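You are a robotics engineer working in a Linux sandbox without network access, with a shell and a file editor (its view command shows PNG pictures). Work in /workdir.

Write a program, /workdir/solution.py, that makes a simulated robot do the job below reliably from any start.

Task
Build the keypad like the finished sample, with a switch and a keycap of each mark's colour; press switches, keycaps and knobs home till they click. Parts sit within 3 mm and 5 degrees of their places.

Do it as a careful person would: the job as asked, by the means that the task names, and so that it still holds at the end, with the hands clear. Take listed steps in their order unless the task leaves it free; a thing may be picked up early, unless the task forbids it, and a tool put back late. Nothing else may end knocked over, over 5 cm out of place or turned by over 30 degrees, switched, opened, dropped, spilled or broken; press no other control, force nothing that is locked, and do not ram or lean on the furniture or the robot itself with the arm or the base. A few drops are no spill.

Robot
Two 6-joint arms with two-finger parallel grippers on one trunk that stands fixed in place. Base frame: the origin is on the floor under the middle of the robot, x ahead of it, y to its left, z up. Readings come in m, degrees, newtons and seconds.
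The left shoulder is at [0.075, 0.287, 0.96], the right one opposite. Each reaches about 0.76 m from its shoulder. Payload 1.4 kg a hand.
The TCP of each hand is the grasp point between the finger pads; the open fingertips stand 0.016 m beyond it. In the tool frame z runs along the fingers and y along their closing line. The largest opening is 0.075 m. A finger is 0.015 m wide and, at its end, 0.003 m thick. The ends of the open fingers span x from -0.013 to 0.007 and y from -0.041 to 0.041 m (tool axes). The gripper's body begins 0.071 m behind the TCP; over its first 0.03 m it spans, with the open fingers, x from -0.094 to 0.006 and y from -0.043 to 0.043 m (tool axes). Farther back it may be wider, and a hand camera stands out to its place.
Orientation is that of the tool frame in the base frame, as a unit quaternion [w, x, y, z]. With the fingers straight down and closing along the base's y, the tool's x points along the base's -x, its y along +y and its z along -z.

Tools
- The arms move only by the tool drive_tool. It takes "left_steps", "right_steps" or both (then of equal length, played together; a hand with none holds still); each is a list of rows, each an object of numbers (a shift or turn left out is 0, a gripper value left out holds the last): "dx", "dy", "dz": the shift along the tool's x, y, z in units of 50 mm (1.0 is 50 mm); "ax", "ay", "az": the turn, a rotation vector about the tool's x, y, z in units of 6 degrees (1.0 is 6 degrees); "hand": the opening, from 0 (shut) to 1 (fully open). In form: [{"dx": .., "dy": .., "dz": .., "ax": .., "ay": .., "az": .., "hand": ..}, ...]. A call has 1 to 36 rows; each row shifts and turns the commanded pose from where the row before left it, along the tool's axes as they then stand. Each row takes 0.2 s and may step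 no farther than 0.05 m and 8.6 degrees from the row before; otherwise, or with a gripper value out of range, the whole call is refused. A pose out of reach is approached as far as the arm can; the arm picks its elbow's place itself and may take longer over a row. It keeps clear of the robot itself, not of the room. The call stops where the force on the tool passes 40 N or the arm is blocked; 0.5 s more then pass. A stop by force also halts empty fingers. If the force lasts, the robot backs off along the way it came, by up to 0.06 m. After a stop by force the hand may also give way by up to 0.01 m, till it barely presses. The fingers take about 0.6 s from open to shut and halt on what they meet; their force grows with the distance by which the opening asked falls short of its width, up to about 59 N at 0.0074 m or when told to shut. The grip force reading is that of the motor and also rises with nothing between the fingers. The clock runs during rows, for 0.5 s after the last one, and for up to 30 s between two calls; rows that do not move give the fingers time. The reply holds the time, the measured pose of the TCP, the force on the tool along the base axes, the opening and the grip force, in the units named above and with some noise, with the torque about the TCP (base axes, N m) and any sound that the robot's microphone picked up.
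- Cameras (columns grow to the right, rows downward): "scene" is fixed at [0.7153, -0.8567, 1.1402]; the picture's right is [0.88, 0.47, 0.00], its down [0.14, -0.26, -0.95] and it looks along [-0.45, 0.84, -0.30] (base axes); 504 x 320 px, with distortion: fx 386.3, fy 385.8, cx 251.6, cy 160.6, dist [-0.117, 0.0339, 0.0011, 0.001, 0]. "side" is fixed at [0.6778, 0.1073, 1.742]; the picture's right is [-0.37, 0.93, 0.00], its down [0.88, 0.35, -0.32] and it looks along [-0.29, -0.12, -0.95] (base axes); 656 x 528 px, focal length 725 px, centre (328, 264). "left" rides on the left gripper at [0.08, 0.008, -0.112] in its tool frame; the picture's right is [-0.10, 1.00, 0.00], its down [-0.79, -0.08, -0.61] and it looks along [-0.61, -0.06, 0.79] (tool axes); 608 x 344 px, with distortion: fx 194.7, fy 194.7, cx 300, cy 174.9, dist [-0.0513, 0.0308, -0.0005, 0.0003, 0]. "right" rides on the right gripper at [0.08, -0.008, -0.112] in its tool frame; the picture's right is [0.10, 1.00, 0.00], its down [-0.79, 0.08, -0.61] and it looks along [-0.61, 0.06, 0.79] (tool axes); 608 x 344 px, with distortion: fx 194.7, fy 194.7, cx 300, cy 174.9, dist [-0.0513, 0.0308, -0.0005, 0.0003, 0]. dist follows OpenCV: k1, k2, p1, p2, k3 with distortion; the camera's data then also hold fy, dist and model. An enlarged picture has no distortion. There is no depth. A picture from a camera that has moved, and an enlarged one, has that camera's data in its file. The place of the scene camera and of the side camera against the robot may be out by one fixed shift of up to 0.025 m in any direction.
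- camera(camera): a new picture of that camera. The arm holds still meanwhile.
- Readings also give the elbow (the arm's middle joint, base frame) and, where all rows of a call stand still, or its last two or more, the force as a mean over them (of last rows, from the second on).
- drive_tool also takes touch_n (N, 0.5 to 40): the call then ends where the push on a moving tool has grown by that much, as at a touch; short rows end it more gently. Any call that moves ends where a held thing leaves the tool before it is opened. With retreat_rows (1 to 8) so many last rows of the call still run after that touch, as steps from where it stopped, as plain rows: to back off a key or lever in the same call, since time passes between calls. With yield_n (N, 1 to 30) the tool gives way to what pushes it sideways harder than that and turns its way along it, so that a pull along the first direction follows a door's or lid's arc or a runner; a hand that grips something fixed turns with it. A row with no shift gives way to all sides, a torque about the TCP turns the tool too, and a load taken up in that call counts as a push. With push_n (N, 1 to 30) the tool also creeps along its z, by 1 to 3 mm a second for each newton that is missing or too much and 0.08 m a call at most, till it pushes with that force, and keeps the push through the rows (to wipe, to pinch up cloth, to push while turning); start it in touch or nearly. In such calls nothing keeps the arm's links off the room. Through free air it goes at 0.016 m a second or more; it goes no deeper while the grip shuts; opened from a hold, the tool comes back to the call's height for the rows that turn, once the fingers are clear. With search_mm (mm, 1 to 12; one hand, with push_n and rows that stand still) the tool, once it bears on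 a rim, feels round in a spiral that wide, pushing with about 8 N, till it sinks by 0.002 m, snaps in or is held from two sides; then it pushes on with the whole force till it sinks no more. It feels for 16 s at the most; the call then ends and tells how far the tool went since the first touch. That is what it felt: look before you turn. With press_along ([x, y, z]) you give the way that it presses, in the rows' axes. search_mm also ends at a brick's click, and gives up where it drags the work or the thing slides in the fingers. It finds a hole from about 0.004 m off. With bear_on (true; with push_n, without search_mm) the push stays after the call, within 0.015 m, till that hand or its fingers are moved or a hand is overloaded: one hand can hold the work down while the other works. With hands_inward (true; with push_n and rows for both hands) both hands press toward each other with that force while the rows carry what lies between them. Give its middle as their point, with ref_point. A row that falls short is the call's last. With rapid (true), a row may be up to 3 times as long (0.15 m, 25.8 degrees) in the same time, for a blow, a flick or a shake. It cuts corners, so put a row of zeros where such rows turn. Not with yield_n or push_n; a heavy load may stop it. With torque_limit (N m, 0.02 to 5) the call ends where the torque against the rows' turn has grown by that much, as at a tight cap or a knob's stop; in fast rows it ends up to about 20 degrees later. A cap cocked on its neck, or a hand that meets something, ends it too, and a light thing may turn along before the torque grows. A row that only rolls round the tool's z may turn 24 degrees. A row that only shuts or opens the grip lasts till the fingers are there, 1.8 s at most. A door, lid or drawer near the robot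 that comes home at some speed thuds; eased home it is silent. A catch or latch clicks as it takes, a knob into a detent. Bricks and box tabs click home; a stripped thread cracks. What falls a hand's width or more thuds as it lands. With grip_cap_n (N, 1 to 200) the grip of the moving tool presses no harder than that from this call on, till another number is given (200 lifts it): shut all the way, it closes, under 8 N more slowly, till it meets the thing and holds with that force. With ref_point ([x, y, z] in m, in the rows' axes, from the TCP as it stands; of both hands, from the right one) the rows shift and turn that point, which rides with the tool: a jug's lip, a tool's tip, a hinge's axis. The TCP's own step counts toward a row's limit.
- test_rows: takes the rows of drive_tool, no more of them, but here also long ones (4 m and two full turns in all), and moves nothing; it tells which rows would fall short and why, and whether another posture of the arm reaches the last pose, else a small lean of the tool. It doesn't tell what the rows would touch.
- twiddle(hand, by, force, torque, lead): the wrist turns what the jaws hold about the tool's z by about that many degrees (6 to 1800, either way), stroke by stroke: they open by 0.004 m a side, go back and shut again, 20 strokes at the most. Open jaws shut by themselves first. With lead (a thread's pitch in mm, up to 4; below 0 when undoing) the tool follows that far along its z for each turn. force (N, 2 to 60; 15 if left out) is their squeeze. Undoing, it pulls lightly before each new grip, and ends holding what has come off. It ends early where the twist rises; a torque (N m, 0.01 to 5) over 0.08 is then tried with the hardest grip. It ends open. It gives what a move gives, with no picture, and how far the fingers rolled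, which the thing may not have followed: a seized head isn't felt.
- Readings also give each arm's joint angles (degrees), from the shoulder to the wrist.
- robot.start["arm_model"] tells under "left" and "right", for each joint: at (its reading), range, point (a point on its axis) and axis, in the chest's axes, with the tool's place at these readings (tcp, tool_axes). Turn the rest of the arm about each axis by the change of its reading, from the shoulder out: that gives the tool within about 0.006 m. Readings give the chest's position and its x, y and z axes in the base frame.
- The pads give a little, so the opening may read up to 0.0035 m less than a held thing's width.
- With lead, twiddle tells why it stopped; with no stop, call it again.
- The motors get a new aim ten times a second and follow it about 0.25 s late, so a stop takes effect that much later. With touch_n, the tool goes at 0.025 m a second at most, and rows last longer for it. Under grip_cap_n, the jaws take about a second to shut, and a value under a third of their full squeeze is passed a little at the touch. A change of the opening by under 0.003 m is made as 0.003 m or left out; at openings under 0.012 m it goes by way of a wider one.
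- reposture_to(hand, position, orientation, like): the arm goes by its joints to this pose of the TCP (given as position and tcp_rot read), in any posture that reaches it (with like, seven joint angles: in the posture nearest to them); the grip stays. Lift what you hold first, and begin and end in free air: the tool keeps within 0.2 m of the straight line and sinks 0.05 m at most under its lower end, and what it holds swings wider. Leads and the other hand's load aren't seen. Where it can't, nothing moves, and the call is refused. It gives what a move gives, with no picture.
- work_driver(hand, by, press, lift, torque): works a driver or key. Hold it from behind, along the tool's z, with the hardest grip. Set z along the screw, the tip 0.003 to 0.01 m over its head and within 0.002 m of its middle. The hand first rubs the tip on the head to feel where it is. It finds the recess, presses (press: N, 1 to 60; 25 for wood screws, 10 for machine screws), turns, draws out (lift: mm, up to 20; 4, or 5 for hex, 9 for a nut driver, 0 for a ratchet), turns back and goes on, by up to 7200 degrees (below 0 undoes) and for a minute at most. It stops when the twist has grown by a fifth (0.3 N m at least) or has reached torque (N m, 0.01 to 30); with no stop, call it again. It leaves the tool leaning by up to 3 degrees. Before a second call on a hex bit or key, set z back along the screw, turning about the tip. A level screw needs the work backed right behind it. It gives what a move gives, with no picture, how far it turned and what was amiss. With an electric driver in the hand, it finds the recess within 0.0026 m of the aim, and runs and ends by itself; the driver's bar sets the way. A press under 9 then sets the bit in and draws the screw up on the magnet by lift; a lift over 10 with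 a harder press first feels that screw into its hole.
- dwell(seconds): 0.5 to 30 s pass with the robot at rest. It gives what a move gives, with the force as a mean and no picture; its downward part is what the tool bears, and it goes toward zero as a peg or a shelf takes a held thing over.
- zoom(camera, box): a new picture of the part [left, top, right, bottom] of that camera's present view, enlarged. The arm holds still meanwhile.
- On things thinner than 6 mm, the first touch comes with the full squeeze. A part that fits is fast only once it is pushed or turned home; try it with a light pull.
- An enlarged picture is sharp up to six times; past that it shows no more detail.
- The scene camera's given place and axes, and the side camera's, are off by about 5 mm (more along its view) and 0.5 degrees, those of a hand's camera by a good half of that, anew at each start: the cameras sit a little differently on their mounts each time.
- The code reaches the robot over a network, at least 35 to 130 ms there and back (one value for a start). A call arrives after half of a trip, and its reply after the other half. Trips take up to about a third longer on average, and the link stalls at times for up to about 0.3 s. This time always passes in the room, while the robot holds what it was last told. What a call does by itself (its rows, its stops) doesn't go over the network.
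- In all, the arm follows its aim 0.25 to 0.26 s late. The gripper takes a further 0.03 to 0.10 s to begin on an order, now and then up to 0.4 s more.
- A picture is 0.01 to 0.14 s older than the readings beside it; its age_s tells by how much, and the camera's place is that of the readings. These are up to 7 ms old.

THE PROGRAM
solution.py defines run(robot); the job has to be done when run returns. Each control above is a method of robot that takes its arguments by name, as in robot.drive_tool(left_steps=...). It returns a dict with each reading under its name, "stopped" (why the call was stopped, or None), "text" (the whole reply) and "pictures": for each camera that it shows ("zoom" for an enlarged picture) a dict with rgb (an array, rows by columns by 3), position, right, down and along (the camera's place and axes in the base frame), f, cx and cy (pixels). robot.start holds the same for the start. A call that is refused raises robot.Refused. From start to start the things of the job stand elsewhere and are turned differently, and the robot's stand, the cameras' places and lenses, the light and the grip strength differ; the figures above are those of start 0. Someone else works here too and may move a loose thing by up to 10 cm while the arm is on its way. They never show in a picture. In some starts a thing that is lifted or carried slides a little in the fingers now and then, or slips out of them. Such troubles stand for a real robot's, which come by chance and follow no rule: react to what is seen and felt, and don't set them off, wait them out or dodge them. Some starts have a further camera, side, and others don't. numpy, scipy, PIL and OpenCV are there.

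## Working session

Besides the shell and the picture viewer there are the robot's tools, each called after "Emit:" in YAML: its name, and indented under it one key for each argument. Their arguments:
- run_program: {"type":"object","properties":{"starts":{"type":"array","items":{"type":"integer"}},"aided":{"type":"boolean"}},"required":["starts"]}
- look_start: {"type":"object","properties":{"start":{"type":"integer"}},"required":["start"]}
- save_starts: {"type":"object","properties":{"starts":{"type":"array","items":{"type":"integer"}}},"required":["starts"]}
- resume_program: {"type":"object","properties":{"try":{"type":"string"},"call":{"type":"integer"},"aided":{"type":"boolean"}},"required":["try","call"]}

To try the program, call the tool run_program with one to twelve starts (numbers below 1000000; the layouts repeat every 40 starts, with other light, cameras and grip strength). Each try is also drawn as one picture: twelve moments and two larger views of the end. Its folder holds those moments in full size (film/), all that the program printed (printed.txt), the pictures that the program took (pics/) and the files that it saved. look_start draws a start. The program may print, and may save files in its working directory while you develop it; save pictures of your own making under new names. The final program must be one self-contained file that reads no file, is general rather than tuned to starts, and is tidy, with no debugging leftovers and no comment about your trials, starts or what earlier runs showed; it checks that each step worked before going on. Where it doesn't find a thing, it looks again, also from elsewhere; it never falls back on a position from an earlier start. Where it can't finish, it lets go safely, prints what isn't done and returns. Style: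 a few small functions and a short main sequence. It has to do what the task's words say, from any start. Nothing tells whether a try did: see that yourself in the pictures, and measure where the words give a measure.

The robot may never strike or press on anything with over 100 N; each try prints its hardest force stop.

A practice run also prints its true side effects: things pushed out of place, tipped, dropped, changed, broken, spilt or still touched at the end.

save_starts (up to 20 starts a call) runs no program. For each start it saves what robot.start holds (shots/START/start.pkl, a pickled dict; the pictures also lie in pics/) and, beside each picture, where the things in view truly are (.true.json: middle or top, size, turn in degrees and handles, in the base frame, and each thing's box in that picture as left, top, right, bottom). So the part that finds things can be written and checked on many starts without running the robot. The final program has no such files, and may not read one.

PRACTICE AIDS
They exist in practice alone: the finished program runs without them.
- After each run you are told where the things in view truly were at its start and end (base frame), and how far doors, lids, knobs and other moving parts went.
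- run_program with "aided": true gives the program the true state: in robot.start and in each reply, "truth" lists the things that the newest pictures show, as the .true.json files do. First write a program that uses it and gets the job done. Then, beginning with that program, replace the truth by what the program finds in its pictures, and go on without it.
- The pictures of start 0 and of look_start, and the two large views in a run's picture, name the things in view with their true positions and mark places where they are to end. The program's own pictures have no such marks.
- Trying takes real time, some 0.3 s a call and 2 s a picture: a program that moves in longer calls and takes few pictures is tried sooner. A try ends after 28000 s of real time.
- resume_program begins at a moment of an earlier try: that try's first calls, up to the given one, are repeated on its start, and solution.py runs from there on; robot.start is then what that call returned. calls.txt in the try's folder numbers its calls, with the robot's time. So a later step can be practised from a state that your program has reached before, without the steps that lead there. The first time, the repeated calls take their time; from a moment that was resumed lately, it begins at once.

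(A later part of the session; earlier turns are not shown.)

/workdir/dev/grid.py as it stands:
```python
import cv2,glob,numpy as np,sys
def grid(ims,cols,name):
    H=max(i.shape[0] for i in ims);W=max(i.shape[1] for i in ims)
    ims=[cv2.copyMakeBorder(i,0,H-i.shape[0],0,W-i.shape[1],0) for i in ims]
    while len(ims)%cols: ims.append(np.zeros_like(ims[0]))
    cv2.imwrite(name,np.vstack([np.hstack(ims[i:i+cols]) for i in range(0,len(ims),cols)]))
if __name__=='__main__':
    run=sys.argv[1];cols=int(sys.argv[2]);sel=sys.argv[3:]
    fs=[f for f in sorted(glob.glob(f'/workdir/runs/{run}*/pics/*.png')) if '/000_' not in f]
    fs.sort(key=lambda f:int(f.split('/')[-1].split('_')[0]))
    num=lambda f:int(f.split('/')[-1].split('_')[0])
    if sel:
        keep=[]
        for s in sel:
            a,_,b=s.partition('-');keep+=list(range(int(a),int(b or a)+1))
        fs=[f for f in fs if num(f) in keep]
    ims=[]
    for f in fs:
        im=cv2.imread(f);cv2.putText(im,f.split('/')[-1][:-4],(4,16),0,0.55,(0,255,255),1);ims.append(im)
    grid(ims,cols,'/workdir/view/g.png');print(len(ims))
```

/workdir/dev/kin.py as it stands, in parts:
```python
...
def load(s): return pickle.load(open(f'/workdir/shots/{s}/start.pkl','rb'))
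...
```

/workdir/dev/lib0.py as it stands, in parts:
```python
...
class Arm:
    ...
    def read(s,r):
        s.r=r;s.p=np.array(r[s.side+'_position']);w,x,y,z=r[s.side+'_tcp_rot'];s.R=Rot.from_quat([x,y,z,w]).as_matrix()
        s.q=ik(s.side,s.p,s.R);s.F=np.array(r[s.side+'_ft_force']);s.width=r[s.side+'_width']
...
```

Emit:
run_program:
  starts: [12]

```text
start 12: the program ran to its end; ended at 21 s after 35 calls; force stops 0; side effects: none; picture: runs/006_start12/film.png
truly, at the start (base frame, m): keypad case middle [0.52, 0.07, 0.768], turned -90.0 degrees; keypad bezel middle [0.405, 0.07, 0.754], turned -90.0 degrees; green key switch middle [0.455, 0.076, 0.758], turned -64.0 degrees; green keycap middle [0.594, -0.094, 0.755], turned -81.0 degrees; red key switch middle [0.42, 0.402, 0.758], turned -45.0 degrees; red keycap middle [0.569, -0.165, 0.755], turned -166.0 degrees; blue key switch middle [0.458, 0.026, 0.758], turned 21.0 degrees; blue keycap middle [0.499, -0.077, 0.755], turned 17.0 degrees; yellow key switch middle [0.394, 0.266, 0.758], turned -176.0 degrees; yellow keycap middle [0.417, -0.079, 0.755], turned 64.0 degrees; purple key switch middle [0.45, 0.273, 0.758], turned -144.0 degrees; purple keycap middle [0.573, -0.024, 0.755], turned -126.0 degrees; orange key switch middle [0.397, 0.204, 0.758], turned -49.0 degrees; orange keycap middle [0.453, -0.027, 0.755], turned -1.0 degrees; brass knob middle [0.545, -0.075, 0.758], turned -105.0 degrees; brass knob middle [0.413, -0.211, 0.758], turned -152.0 degrees
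truly, at the end (base frame, m): keypad case middle [0.52, 0.07, 0.768], turned -90.0 degrees; keypad bezel middle [0.405, 0.07, 0.754], turned -90.0 degrees; green key switch middle [0.455, 0.076, 0.758], turned -64.0 degrees; green keycap middle [0.594, -0.094, 0.755], turned -81.0 degrees; red key switch middle [0.42, 0.402, 0.758], turned -45.0 degrees; red keycap middle [0.569, -0.165, 0.755], turned -166.0 degrees; blue key switch middle [0.458, 0.026, 0.758], turned 21.0 degrees; blue keycap middle [0.499, -0.077, 0.755], turned 17.0 degrees; yellow key switch middle [0.394, 0.266, 0.758], turned -176.0 degrees; yellow keycap middle [0.417, -0.079, 0.755], turned 64.0 degrees; purple key switch middle [0.45, 0.273, 0.758], turned -144.0 degrees; purple keycap middle [0.628, -0.039, 0.755], turned -125.0 degrees; orange key switch middle [0.397, 0.204, 0.758], turned -49.0 degrees; orange keycap middle [0.453, -0.027, 0.755], turned -1.0 degrees; brass knob middle [0.545, -0.075, 0.758], turned -105.0 degrees; brass knob middle [0.413, -0.211, 0.758], turned -152.0 degrees
 err mm [1.1 1.5 2.3] dq [ 0.24 -0.47  0.1  -0.07 -0.    0.24] q [ -5.2  27.4 113.6  28.6   0.9  -5.2] F [ 0.8 -0.4  0.6] w 0.0749 t 5.3
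 err mm [-0.1  0.4 -0.7] dq [ 0.14  0.14 -0.24  0.43 -0.06 -0.39] q [ -6.6  12.1 150.9 -27.5   4.7  -5.2] F [ 0.9 -0.7 -1.5] w 0.0749 t 7.8
 err mm [ 1.6 -0.6  3.2] dq [ 0.12 -0.29 -0.17  0.08 -0.08 -0.23] q [-43.4  40.4  98.3   3.4  14.8 -18.7] F [0.6 0.4 0.6] w 0.0749 t 13.9
 err mm [-1.3  0.4  2.4] dq [-0.15 -0.62  0.73 -0.32  0.43 -0.32] q [-39.6  50.9  82.2   2.1   7.1  -7. ] F [-2.2  1.7  0.1] w 0.0749 t 15.7
 err mm [-0.7 -0.3  2.1] dq [ 0.02 -0.5   0.44 -0.18 -0.3   0.1 ] q [-28.1  49.1  73.9  34.4  11.2 -25.8] F [-2.2  1.3  0.3] w 0.0749 t 19.1
```

```bash
cd /workdir; d=$(ls -d runs/* | tail -1); echo $d; ls $d/pics/*.png | xargs -n1 basename | tr '\n' ' '; python3 - <<E
import cv2,glob,sys
sys.path.insert(0,'dev')
from grid import grid
fs=sorted(glob.glob('$d/pics/*zoom.png'))[6:]
ims=[]
for f in fs:
    im=cv2.imread(f);cv2.putText(im,f.split('/')[-1][:-4],(4,16),0,0.55,(0,255,255),1);ims.append(im)
grid(ims,3,'view/g.png')
E
```

```text
runs/006_start12
000_left.png 000_right.png 000_scene.png 000_side.png 001_zoom.png 002_zoom.png 003_zoom.png 004_zoom.png 005_zoom.png 006_zoom.png 007_zoom.png 008_zoom.png 009_zoom.png 010_zoom.png 011_zoom.png 012_zoom.png 016_left.png 017_zoom.png 019_left.png 020_zoom.png 025_left.png 026_zoom.png 028_left.png 029_zoom.png 033_left.png 034_zoom.png 035_left.png 036_zoom.png 038_zoom.png 
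```

View /workdir/view/g.png

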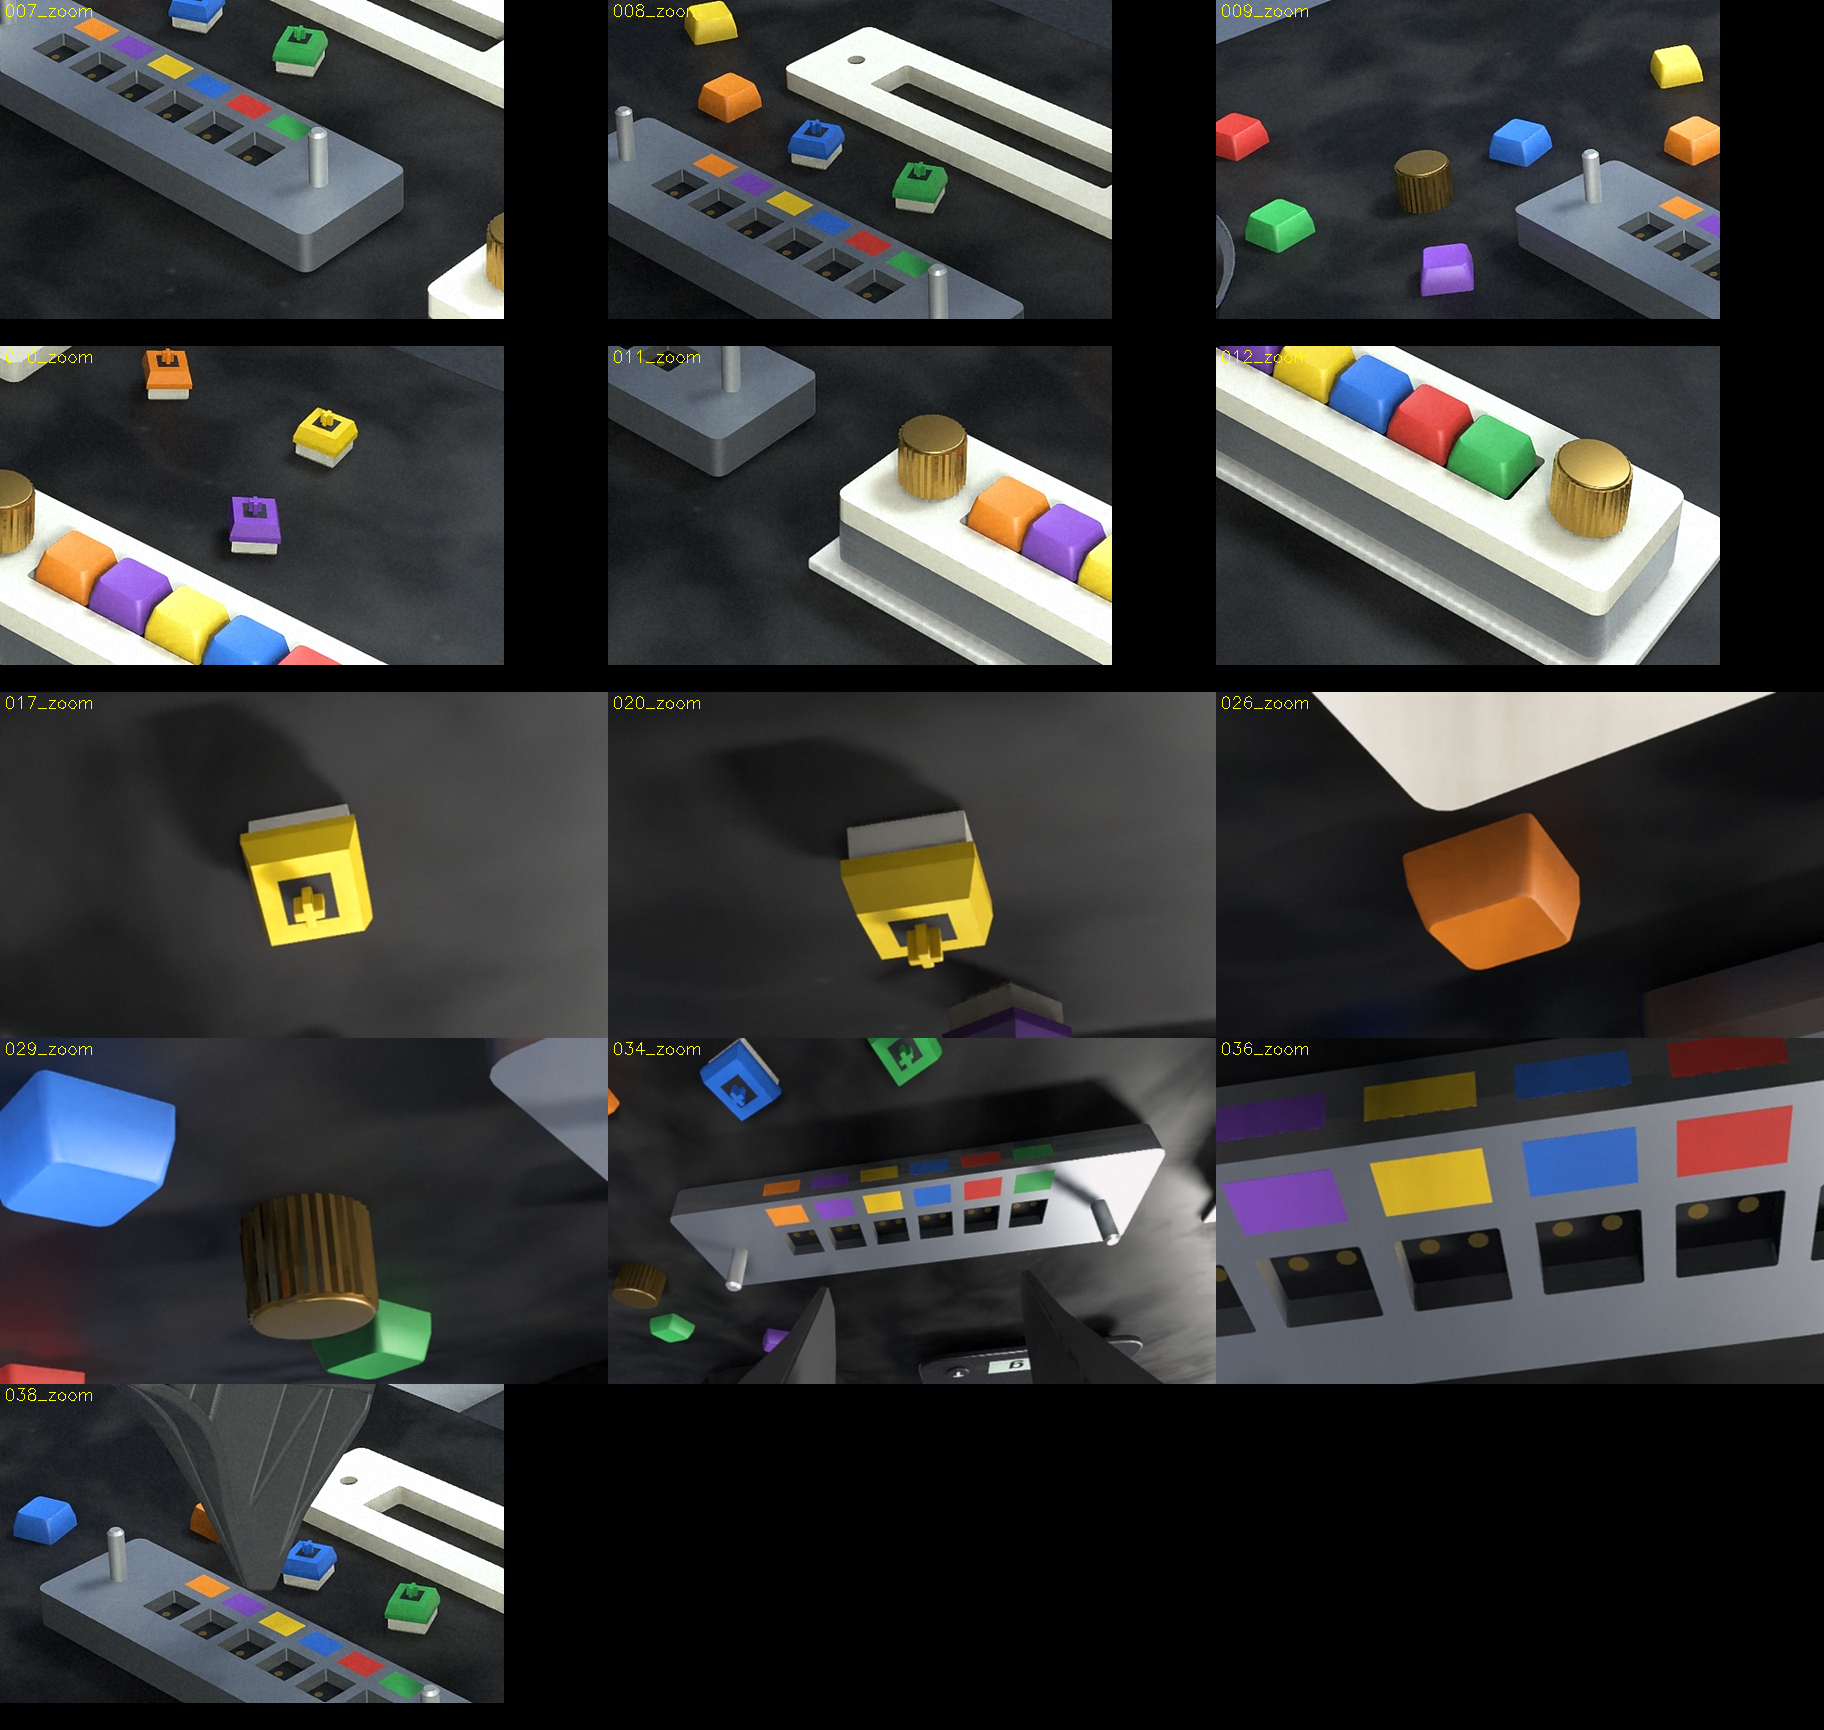

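```bash
cd /workdir; cat > dev/vis0.py <<'E'
import numpy as np, cv2, json, glob
def pic(run,n):
    f=glob.glob(f'/workdir/runs/{run}*/pics/{n:03d}_*.png')[0] if isinstance(n,int) else glob.glob(f'/workdir/runs/{run}*/pics/{n}.png')[0]
    d={k:(np.array(v) if isinstance(v,list) else v) for k,v in json.load(open(f[:-4]+'.json')).items()}
    d['rgb']=cv2.imread(f)[:,:,::-1].copy();return d
def proj(p,P):
    v=(np.asarray(P)-p['position'])@np.array([p['right'],p['down'],p['along']]).T
    return v[...,:2]/v[...,2:]*p['f']+[p['cx'],p['cy']]
def rect(p,c,z,hx,hy,res):
    X,Y=np.meshgrid(np.arange(-hx,hx,res),np.arange(-hy,hy,res),indexing='ij')
    u=proj(p,np.stack([X+c[0],Y+c[1],X*0+z],-1)).astype(np.float32)
    return cv2.remap(p['rgb'],u[...,0],u[...,1],cv2.INTER_CUBIC)
E
python3 - <<'E'
import sys;sys.path.insert(0,'/workdir/dev')
from vis0 import *
from scipy import ndimage as ni
np.set_printoptions(precision=2,suppress=True,linewidth=170)
res=0.0001
im=rect(pic('006',1),(0.52,0.07),0.764,0.04,0.105,res).astype(float)
def boxes(mask,minA=500):
    l,n=ni.label(mask)
    for i in range(1,n+1):
        m=ni.binary_fill_holes(l==i)
        if m.sum()>minA:
            pts=np.argwhere(m).astype(np.float32);(a,b),(w,h),ang=cv2.minAreaRect(pts)
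            print('c',(np.array([a,b])*res-[0.04,0.105])*1000,'wh',np.array([w,h])*res*1000,round(ang,1),'area',m.sum()*0.01,'std-size',pts.std(0)*12**.5*0.1, im[m].mean(0))
g=cv2.GaussianBlur(im,(0,0),1.5);ch=g.max(2)-g.min(2);v=g.mean(2)
print(np.median(v[300:500,100:200]),v[400,1050])
print('marks');boxes(ch>75)
print('holes');boxes(v<115)
print('outline');boxes(v>115,50000)
cv2.imwrite('/workdir/view/a.png',im[::2,::2,::-1])
im=rect(pic('006',4),(0.405,0.07),0.758,0.04,0.105,res).astype(float)
g=cv2.GaussianBlur(im,(0,0),1.5);v=g.mean(2)
print('bezel');boxes(v>150,50000);boxes(v<150,500)
cv2.imwrite('/workdir/view/a.png',np.vstack([cv2.imread('/workdir/view/a.png'),im[::2,::2,::-1]]))
E
```

```text
199.4977440060199 124.35017000449994
marks
c [ -8.5  -49.15] wh [14.3  9.2] 90.0 area 131.48 std-size [ 9.19 14.28] [234.48 146.81  68.43]
c [-8.4  9. ] wh [ 9.4 14.4] 0.0 area 133.61 std-size [ 9.28 14.35] [ 55.5  106.43 191.62]
c [ -8.4  -10.35] wh [14.3  9.2] 90.0 area 131.58 std-size [ 9.17 14.31] [214.78 185.74  53.61]
c [ -8.5  -29.75] wh [13.9  8.8] 90.0 area 122.16 std-size [ 8.77 13.89] [122.23  79.89 179.56]
c [-8.4  28.45] wh [14.1  9. ] 90.0 area 127.71000000000001 std-size [ 9.   14.15] [196.08  66.85  61.99]
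c [-8.35 47.8 ] wh [13.6  8.7] 90.0 area 107.08 std-size [ 8.41 12.89] [ 65.51 157.46  87.22]
holes
c [-0.05 -0.05] wh [209.9  79.9] 90.0 area 16800.0 std-size [ 80. 210.] [ 91.52  96.31 100.79]
c [-8.45  5.55] wh [7.3 9.1] 90.0 area 19.02 std-size [10.11  4.81] [ 51.61  99.64 180.56]
c [-8.45 47.95] wh [14.3  9.1] 90.0 area 125.97 std-size [ 8.89 14.12] [ 64.23 152.03  85.59]
c [-8.35 28.45] wh [14.1  8.9] 90.0 area 124.25 std-size [ 8.88 13.99] [196.7   66.25  61.22]
c [  8.4 -10.4] wh [15.  15.2] 90.0 area 224.29 std-size [14.95 14.97] [24.51 25.74 25.73]
c [  8.35 -29.75] wh [14.9 14.9] 90.0 area 219.77 std-size [14.79 14.84] [34.21 35.43 34.75]
c [  8.35 -49.2 ] wh [14.8 14.7] 90.0 area 217.04 std-size [14.71 14.73] [41.66 42.99 42.02]
c [8.45 9.  ] wh [15.  14.9] 90.0 area 222.04 std-size [14.87 14.91] [29.6  30.84 30.3 ]
c [ 8.45 28.45] wh [14.9 14.9] 90.0 area 220.14000000000001 std-size [14.8  14.86] [30.72 32.01 31.33]
c [ 8.55 47.8 ] wh [14.9 14.8] 0.0 area 219.0 std-size [14.77 14.8 ] [34.24 35.36 34.33]
c [ 13.12 -80.07] wh [ 4.5  16.32] 82.5 area 32.910000000000004 std-size [13.22  4.13] [ 95.   103.82 112.21]
c [ 8.61 75.82] wh [5.88 4.32] 12.4 area 19.43 std-size [5.15 3.8 ] [76.58 82.45 86.42]
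outline
c [ 8.47 -0.69] wh [189.78  49.31] 89.9 area 9284.37 std-size [ 48.96 189.52] [134.46 141.31 148.17]
bezel
c [ 7.29 -0.71] wh [189.13  50.02] 89.9 area 9262.83 std-size [ 49.04 188.95] [174.34 176.62 167.09]
c [-0.05 -0.05] wh [209.9  79.9] 90.0 area 16800.0 std-size [ 80. 210.] [118.48 120.78 115.93]
c [ 6.82 -0.68] wh [118.8   21.26] 89.9 area 2504.75 std-size [ 21.1  118.62] [45.41 47.1  46.4 ]
c [  6.61 -77.87] wh [7.02 7.02] 71.6 area 39.49 std-size [6.15 6.13] [34.98 34.29 23.88]
c [ 6.95 76.45] wh [7.1 7.1] 90.0 area 40.36 std-size [6.21 6.21] [27.38 27.4  23.48]
c [31.75 62.8 ] wh [16.6  0.7] 90.0 area 8.44 std-size [ 0.55 16.68] [145.1  144.96 127.22][ WARN:0@3.277] global loadsave.cpp:1063 imwrite_ Unsupported depth image for selected encoder is fallbacked to CV_8U.
```

View /workdir/view/a.png

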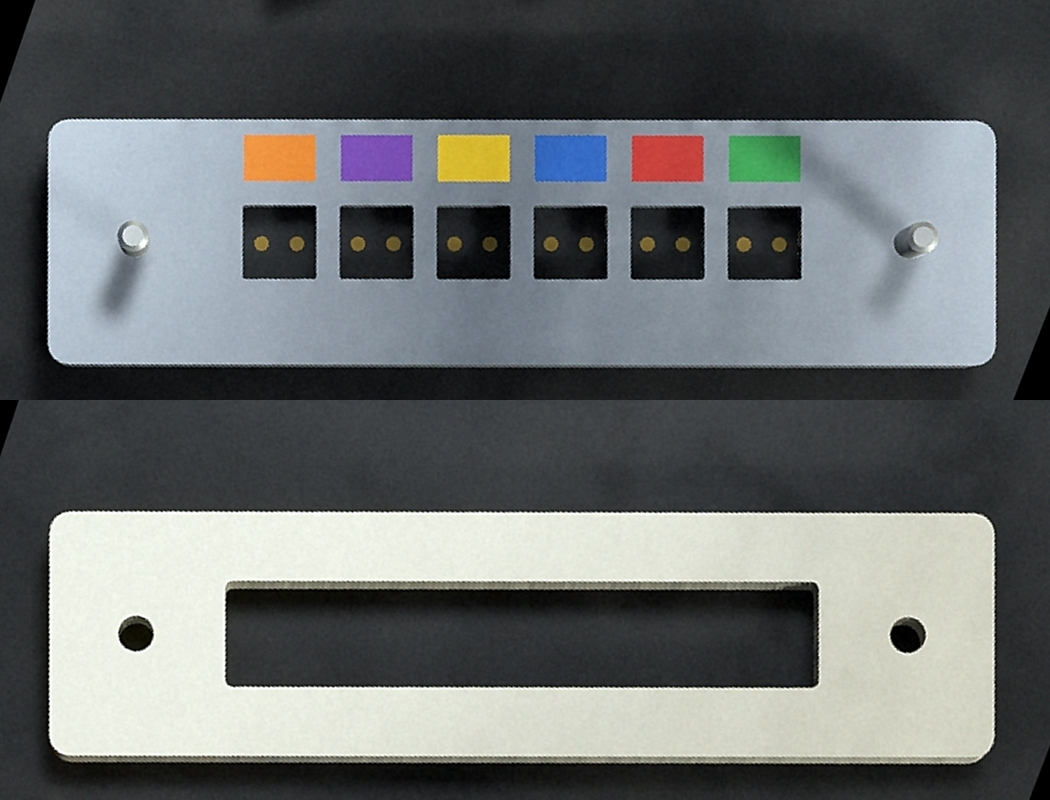

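```bash
cd /workdir; cat > dev/fit0.py <<'E'
import numpy as np, cv2
from scipy.spatial.transform import Rotation as Rot
from scipy import ndimage as ni
def rot(v): return Rot.from_rotvec(v).as_matrix()
def logr(R): return Rot.from_matrix(R).as_rotvec()
RGB=dict(orange=(235,130,45),purple=(125,70,185),yellow=(220,190,45),blue=(50,105,200),red=(200,60,55),green=(55,160,80),brass=(140,105,45))
def hue(name):
    c=np.array(RGB[name],float);c-=c.mean();return c/np.linalg.norm(c)
class View:
    def __init__(s,p):
        s.rgb=p['rgb'];s.R=Rot.from_matrix(np.array([p['right'],p['down'],p['along']]).T).as_matrix();s.p=np.array(p['position'],float)
        s.f=p['f'];s.c=np.array([p['cx'],p['cy']])-0.5;s.ch={}
        s.img=cv2.GaussianBlur(s.rgb.astype(np.float32),(0,0),0.8)
    def chan(s,name):
        if name not in s.ch:
            v=s.img.mean(2)
            s.ch[name]=np.log(v+12) if name=='pale' else -np.log(v+12) if name=='dark' else (s.img@hue(name).astype(np.float32))/(v+25)
        return s.ch[name]
    def px(s,V): return V[...,:2]/V[...,2:]*s.f+s.c
def ring(hx,hy,z,r=0,c=(0,0),n=4):
    if r==0: return np.array([[c[0]+a*hx,c[1]+b*hy,z] for a,b in((1,1),(-1,1),(-1,-1),(1,-1))])
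    out=[]
    for k,(a,b) in enumerate(((1,1),(-1,1),(-1,-1),(1,-1))):
        for t in np.linspace(0,np.pi/2,n)+k*np.pi/2: out.append([c[0]+a*(hx-r)+r*np.cos(t),c[1]+b*(hy-r)+r*np.sin(t),z])
    return np.array(out)
def samples(view,bodies,R,t,step):
    """bodies: (vertices, channel, [indices of bodies that hide it])"""
    U=[view.px(V@R.T+t) for V,_,_ in bodies]
    hulls=[cv2.convexHull(u.astype(np.float32),returnPoints=False)[:,0] for u in U]
    out=[]
    for b,(V,ch,hid) in enumerate(bodies):
        if ch is None: continue
        u=U[b];i=hulls[b];j=np.roll(i,-1);L=np.linalg.norm(u[j]-u[i],axis=1);cum=np.r_[0,np.cumsum(L)]
        at=np.arange(step/2,cum[-1],step);k=np.searchsorted(cum,at)-1;w=(at-cum[k])/L[k]
        x=u[i[k]]*(1-w[:,None])+u[j[k]]*w[:,None];d=(u[j]-u[i])[k]/L[k,None];n=np.c_[d[:,1],-d[:,0]]
        keep=np.ones(len(x),bool)
        for h in hid:
            poly=U[h][hulls[h]].astype(np.float32)
            keep&=np.array([cv2.pointPolygonTest(poly,(float(a),float(c)),True)<-2 for a,c in x],bool)
        out+=[(b,i[k][keep],j[k][keep],w[keep],x[keep],n[keep])]
    return out
def search(view,ch,x,n,r):
    s=np.arange(-r-1,r+2,dtype=np.float32);tn=np.c_[-n[:,1],n[:,0]]
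    prof=0
    for o in(-1.5,0,1.5):
        g=(x[:,None]+s[None,:,None]*n[:,None]+o*tn[:,None]).astype(np.float32)
        prof=prof+cv2.remap(view.chan(ch),g[...,0],g[...,1],cv2.INTER_LINEAR,borderValue=np.nan)/3
    g=np.nan_to_num(prof[:,:-2]-prof[:,2:]);k=np.argmax(g[:,1:-1]*np.exp(-0.5*(s[2:-2]/r/0.8)**2),1)+1
    a,b,c=[g[np.arange(len(x)),k+o] for o in(-1,0,1)]
    off=s[1:-1][k]+np.clip(0.5*(a-c)/np.minimum(a-2*b+c,-1e-6),-1,1)
    return off,b
def measure(view,bodies,R,t,r,step=4):
    M=[]
    for b,i,j,w,x,n in samples(view,bodies,R,t,step):
        if not len(x): continue
        off,st=search(view,bodies[b][1],x,n,r);ok=st>0.06
        M.append((b,i[ok],j[ok],w[ok],(x+off[:,None]*n)[ok],n[ok],np.minimum(st[ok]/0.2,1)))
    return M
def resid(view,bodies,M,R,t):
    out=[]
    for b,i,j,w,e,n,st in M:
        V=bodies[b][0];u=view.px(V@R.T+t);x=u[i]*(1-w[:,None])+u[j]*w[:,None]
        out.append(((x-e)*n).sum(1)*st)
    return np.concatenate(out)
def draw(view,bodies,R,t,k=2,M=None):
    im=cv2.resize(view.rgb[:,:,::-1],None,fx=k,fy=k,interpolation=cv2.INTER_CUBIC)
    for b,i,j,w,x,n in samples(view,bodies,R,t,4):
        for a in x: cv2.circle(im,tuple(int(v) for v in ((a+0.5)*k-0.5)*16),12,(255,255,0),-1,cv2.LINE_AA,4)
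    return im
ORDER=['green','red','blue','yellow','purple','orange']
def case(h=14,sock=14.4,mw=14,mh=9,my=16.5,pitch=19.05,px=76,pr=3,fw=14,fh=7,fz=7,ph=35):
    B=[]
    for k,c in enumerate(ORDER):
        x=(k-2.5)*pitch
        B.append((ring(mw/2,mh/2,h,c=(x,-my)),c,[]));B.append((ring(sock/2,sock/2,h,c=(x,0)),'dark',[]))
        B.append((np.array([[x+a*fw/2,-24,fz+b*fh/2] for a in(-1,1) for b in(-1,1)]),c,[]))
    return [(V/1000,c,hd) for V,c,hd in B]
def switch(col,bw=14,bh=5,fw=15.6,fh=6.5,tw=12,th=11.6,dw=7,sw=4,sh=16,st=1.2):
    stem=np.vstack([ring(a/2,b/2,z) for a,b in((sw,st),(st,sw)) for z in(th,sh)])
    B=[(np.vstack([ring(fw/2,fw/2,bh),ring(fw/2,fw/2,fh),ring(tw/2,tw/2,th)]),col,[2]),
       (np.vstack([ring(bw/2,bw/2,0),ring(bw/2,bw/2,bh)]),'pale',[0]),(stem,col,[4]),(ring(dw/2,dw/2,th),'dark',[2]),(np.vstack([ring(fw/2,fw/2,bh),ring(fw/2,fw/2,fh),ring(tw/2,tw/2,th)]),None,[])]
    return [(V/1000,c,hd) for V,c,hd in B]
def cap(col,bw=18,mw=16.4,tw=13,h=9.5,r0=1.5,r1=2,mh=4.75):
    return [(np.vstack([ring(bw/2,bw/2,0,r0),ring(mw/2,mw/2,mh,(r0+r1)/2),ring(tw/2,tw/2,h,r1)])/1000,col,[])]
def shift(view,bodies,R,t,r):
    """turn about the camera's centre so that the bodies cover their colours"""
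    H,W=view.rgb.shape[:2];sc=0
    for V,ch,_ in bodies:
        if ch not in RGB: continue
        m=np.zeros((H+2*r,W+2*r),np.float32)
        cv2.fillConvexPoly(m,cv2.convexHull((view.px(V@R.T+t)+r).astype(np.int32)),1.0)
        m=m-0.7*cv2.GaussianBlur(m,(0,0),6)
        rgb=view.img-view.img.mean(2,keepdims=True);cs=rgb@hue(ch)/(np.linalg.norm(rgb,axis=2)+1)
        sc=sc+cv2.matchTemplate(m,((view.chan(ch)>0.25)&(cs>0.93)).astype(np.float32),cv2.TM_CCORR)
    y,x=np.unravel_index(np.argmax(sc),sc.shape);d=np.array([r-x,r-y])
    a=t/np.linalg.norm(t);b=np.r_[t[:2]/t[2]+d/view.f,1];b/=np.linalg.norm(b)
    Q=rot(np.cross(a,b));return Q@R,Q@t
E
cat > dev/dims.py <<'E'
from fit0 import *; from vis0 import pic; from grid import grid
from scipy.optimize import least_squares
np.set_printoptions(precision=2,suppress=True,linewidth=170)
def joint(obs,make,d0,free,name):
    d=dict(d0);S=[]
    for p,pos,yaw,arg in obs:
        v=View(p);R=v.R.T@rot([0,0,np.radians(yaw)]);t=v.R.T@(np.array(pos)-v.p)
        R,t=shift(v,make(*arg,**d),R,t,130);S.append([v,R,t,arg,R.copy(),t.copy()])
    for it,r in enumerate((10,8,6,4,3,3,3,3)):
        fr=free if it>1 else []
        Ms=[measure(v,make(*arg,**d),R,t,r,2) for v,R,t,arg,_,_ in S]
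        def f(x):
            dd={**d,**{k:d[k]+x[6*len(S)+i] for i,k in enumerate(fr)}};out=[]
            for k,((v,R,t,arg,R0,t0),M) in enumerate(zip(S,Ms)):
                R1=rot(x[6*k:6*k+3]*0.02)@R;t1=t+x[6*k+3:6*k+6]*1e-3
                out+=[resid(v,make(*arg,**dd),M,R1,t1),logr(R1@R0.T)/(0.05 if v.f<1500 else 0.003)*0.3,(t1-t0)/0.01*0.3]
            return np.concatenate(out+[x[6*len(S):]*0.3])
        s=least_squares(f,np.zeros(6*len(S)+len(fr)),loss='cauchy',f_scale=max(0.3,r/8),max_nfev=15);x=s.x
        for k,e in enumerate(S): e[1]=rot(x[6*k:6*k+3]*0.02)@e[1];e[2]=e[2]+x[6*k+3:6*k+6]*1e-3
        for i,k in enumerate(fr): d[k]+=x[6*len(S)+i]
    print(name,{k:round(float(v),2) for k,v in d.items()},'med',np.median(np.abs(s.fun)))
    ims=[]
    for (v,R,t,arg,_,_),o in zip(S,obs):
        Rc=rot([0,0,np.radians(o[2])])@R.T
        print('  cam err deg',np.degrees(logr(Rc@v.R.T)),'mm',(np.array(o[1])-Rc@t-v.p)*1000)
        B=make(*arg,**d);im=draw(v,B,R,t,2);u=v.px(np.vstack([b[0] for b in B])@R.T+t)*2
        a=np.maximum(u.min(0)-20,0).astype(int);b=(u.max(0)+20).astype(int);im=im[a[1]:b[1],a[0]:b[0]]
        ims.append(cv2.resize(im,None,fx=330/max(im.shape),fy=330/max(im.shape)))
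    return ims
ims=joint([(pic('006',n),(0.52,0.07,0.75),-90,()) for n in(34,36,7,8)],case,dict(h=14,sock=14.4,mw=14,mh=9,my=16.5,fw=14,fh=7,fz=7),['sock','mw','mh','my','fw','fh','fz'],'case')
ims+=joint([(pic('006',n),(0.394,0.266,0.75),-176,('yellow',)) for n in(17,20,10)]+[(pic('006',8),(0.455,0.076,0.75),-64,('green',)),(pic('006',8),(0.458,0.026,0.75),21,('blue',)),(pic('006',5),(0.458,0.026,0.75),21,('blue',))],switch,dict(bw=14,bh=5,fw=15.6,fh=6.5,tw=12,th=11.6,dw=7,sw=4,sh=16),['bw','bh','fh','tw','th','dw','sw','sh'],'switch')
ims+=joint([(pic('006',26),(0.453,-0.027,0.75),-1,('orange',)),(pic('006',8),(0.453,-0.027,0.75),-1,('orange',)),(pic('006',9),(0.499,-0.077,0.75),17,('blue',)),(pic('006',9),(0.573,-0.024,0.75),-126,('purple',)),(pic('006',6),(0.499,-0.077,0.75),17,('blue',)),(pic('006',9),(0.594,-0.094,0.75),-81,('green',))],cap,dict(bw=18,mw=16.4,tw=13,h=9.5,r0=1.5,r1=2),['mw','tw','h','r0','r1'],'cap')
grid(ims,6,'/workdir/view/g.png')
E
cd dev; time python3 dims.py
```

```text
case {'h': 14.0, 'sock': 14.3, 'mw': 14.09, 'mh': 9.12, 'my': 16.43, 'fw': 14.17, 'fh': 6.32, 'fz': 6.88} med 0.151472722922505
  cam err deg [ 1.97  0.6  -1.1 ] mm [-3.01 -1.19 -3.34]
  cam err deg [ 1.66  1.23 -1.33] mm [-1.8  -0.12 -1.97]
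  cam err deg [-0.52  0.13  0.5 ] mm [-11.08  -3.49 -15.79]
  cam err deg [-0.49  0.12  0.47] mm [-10.15  -3.08 -14.72]
switch {'bw': 13.79, 'bh': 4.5, 'fw': 15.6, 'fh': 6.02, 'tw': 13.52, 'th': 10.56, 'dw': 7.04, 'sw': 3.39, 'sh': 14.61} med 0.17740690139195006
  cam err deg [ 0.08  0.75 -1.22] mm [ 0.39  1.33 -1.61]
  cam err deg [ 1.08  2.13 -0.73] mm [ 1.74 -0.17 -0.05]
  cam err deg [-0.29 -0.07  0.44] mm [-27.62 -12.39 -22.99]
  cam err deg [-0.41 -0.32  1.17] mm [-32.03  -9.82 -19.99]
  cam err deg [-0.41  0.22  0.26] mm [-22.12 -20.91 -26.01]
  cam err deg [-0.69  0.75  0.52] mm [ -0.86  13.18 -41.24]
cap {'bw': 18.0, 'mw': 17.23, 'tw': 14.69, 'h': 9.42, 'r0': 1.69, 'r1': 1.97} med 0.117811277794333
  cam err deg [ 2.    0.8  -1.13] mm [ 3.22  2.75 -4.17]
  cam err deg [0.09 0.07 0.2 ] mm [-35.28 -41.4  -29.75]
  cam err deg [-0.02 -0.12  0.15] mm [-35.85 -47.57 -32.17]
  cam err deg [ 2.14 -1.12  0.54] mm [-33.62 -44.44   4.31]
  cam err deg [ 0.18  0.4  -0.04] mm [ -5.71  -4.81 -50.25]
  cam err deg [0.07 0.06 0.  ] mm [-22.49 -40.71 -26.66]
real	0m14.892s
user	0m27.116s
sys	0m0.165s
```

View /workdir/view/g.png

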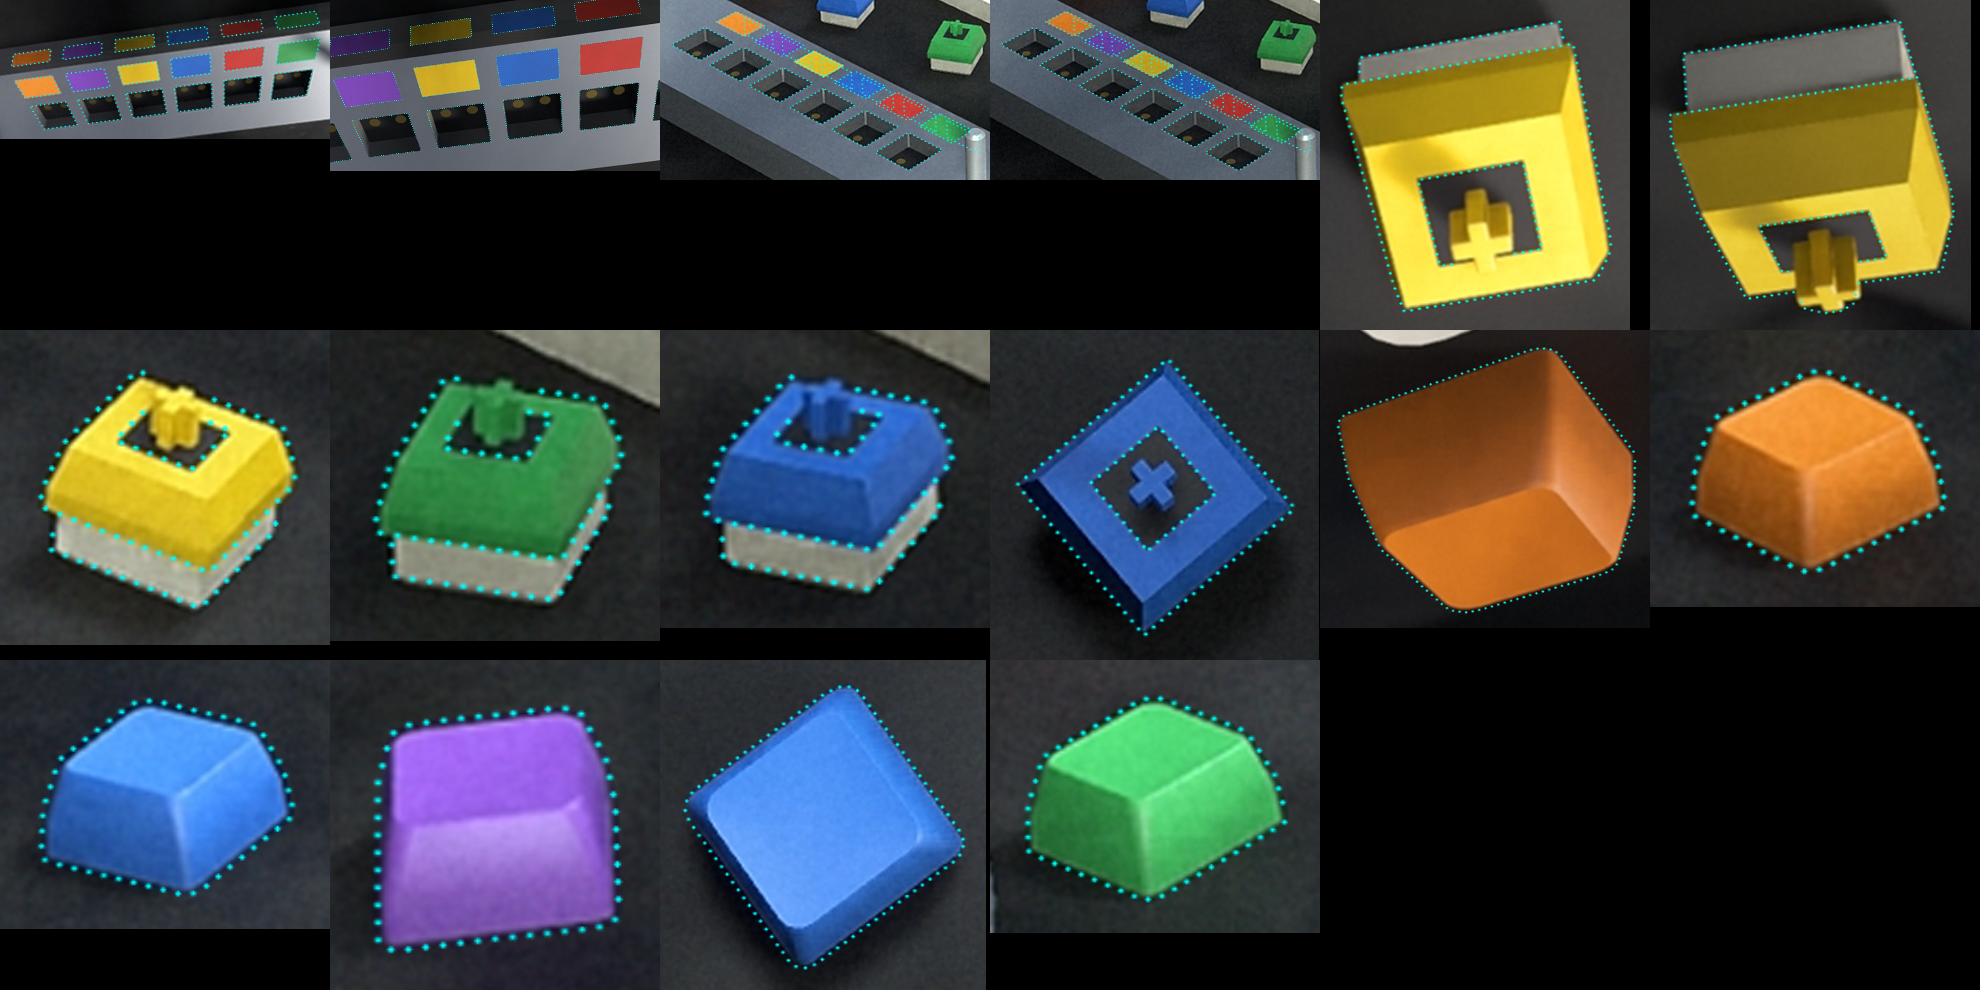

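```bash
cd /workdir/dev; python3 - <<'E'
s=open('fit0.py').read()
old=s[s.index("    a,b,c=[g[np.arange"):s.index("def measure")]
new='''    st=g[np.arange(len(x)),k];off=s[1:-1][k]
    q=np.arange(-3.,3.5,0.5)
    for _ in range(2):
        col=0
        for o in(-1.5,0,1.5):
            g=(x[:,None]+(off[:,None]+q)[...,None]*n[:,None]+o*tn[:,None]).astype(np.float32)
            col=col+cv2.remap(view.raw,g[...,0],g[...,1],cv2.INTER_LINEAR)/3
        a=col[:,:2].mean(1);b=col[:,-2:].mean(1);d=a-b
        if ch in RGB: d=d-0.8*d.mean(1,keepdims=True)
        al=((col-b[:,None])*d[:,None]).sum(2)/np.maximum(((a-b)*d).sum(1),1)[:,None]
        off=off+np.clip((al[:,2:-2].sum(1)-4.5)*0.5,-1.5,1.5)
    return off,st
'''
s=s.replace(old,new).replace("s.img=cv2.GaussianBlur(s.rgb.astype(np.float32),(0,0),0.8)","s.raw=s.rgb.astype(np.float32);s.img=cv2.GaussianBlur(s.raw,(0,0),0.8)")
open('fit0.py','w').write(s)
E
time python3 dims.py; sed -i 's/-0.5;s.ch/-0.5;s.ch/' fit0.py
```

```text
case {'h': 14.0, 'sock': 14.44, 'mw': 14.09, 'mh': 9.09, 'my': 16.44, 'fw': 14.12, 'fh': 6.24, 'fz': 6.89} med 0.0805532094842631
  cam err deg [ 1.7   0.87 -1.3 ] mm [-2.47 -0.27 -2.82]
  cam err deg [ 1.63  1.17 -1.35] mm [-1.88  0.   -2.15]
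  cam err deg [-0.47  0.07  0.46] mm [-10.76  -3.76 -14.44]
  cam err deg [-0.45  0.06  0.43] mm [-10.02  -3.36 -13.66]
switch {'bw': 13.88, 'bh': 4.42, 'fw': 15.6, 'fh': 6.35, 'tw': 13.26, 'th': 10.66, 'dw': 7.22, 'sw': 4.14, 'sh': 14.43} med 0.09311428393142676
  cam err deg [ 0.53  1.09 -0.95] mm [-0.11 -0.01  0.93]
  cam err deg [ 1.17  1.4  -0.49] mm [-0.87 -0.6  -0.68]
  cam err deg [-0.47  0.29  0.48] mm [ -7.73  -1.25 -13.73]
  cam err deg [-0.6   0.47  0.3 ] mm [ -7.37  -4.4  -18.15]
  cam err deg [-0.37  0.36  0.3 ] mm [ -8.19  -6.49 -15.11]
  cam err deg [-0.02  0.58  0.6 ] mm [ -1.08   2.65 -22.3 ]
cap {'bw': 18.0, 'mw': 17.27, 'tw': 14.71, 'h': 9.35, 'r0': 1.37, 'r1': 1.88} med 0.08516907874622848
  cam err deg [ 2.13  1.1  -0.98] mm [ 1.12  3.31 -1.86]
  cam err deg [-0.13  0.08  0.16] mm [-11.06 -12.33 -11.34]
  cam err deg [-0.07  0.01  0.16] mm [-10.7  -13.13 -10.13]
  cam err deg [ 2.16 -1.25  0.58] mm [-15.74 -14.6   29.73]
  cam err deg [ 2.   -0.26 -0.01] mm [-14.66 -32.14 -27.41]
  cam err deg [-0.06  0.19  0.02] mm [ -6.93 -12.96 -11.13]
real	0m15.265s
user	0m27.820s
sys	0m0.150s
```

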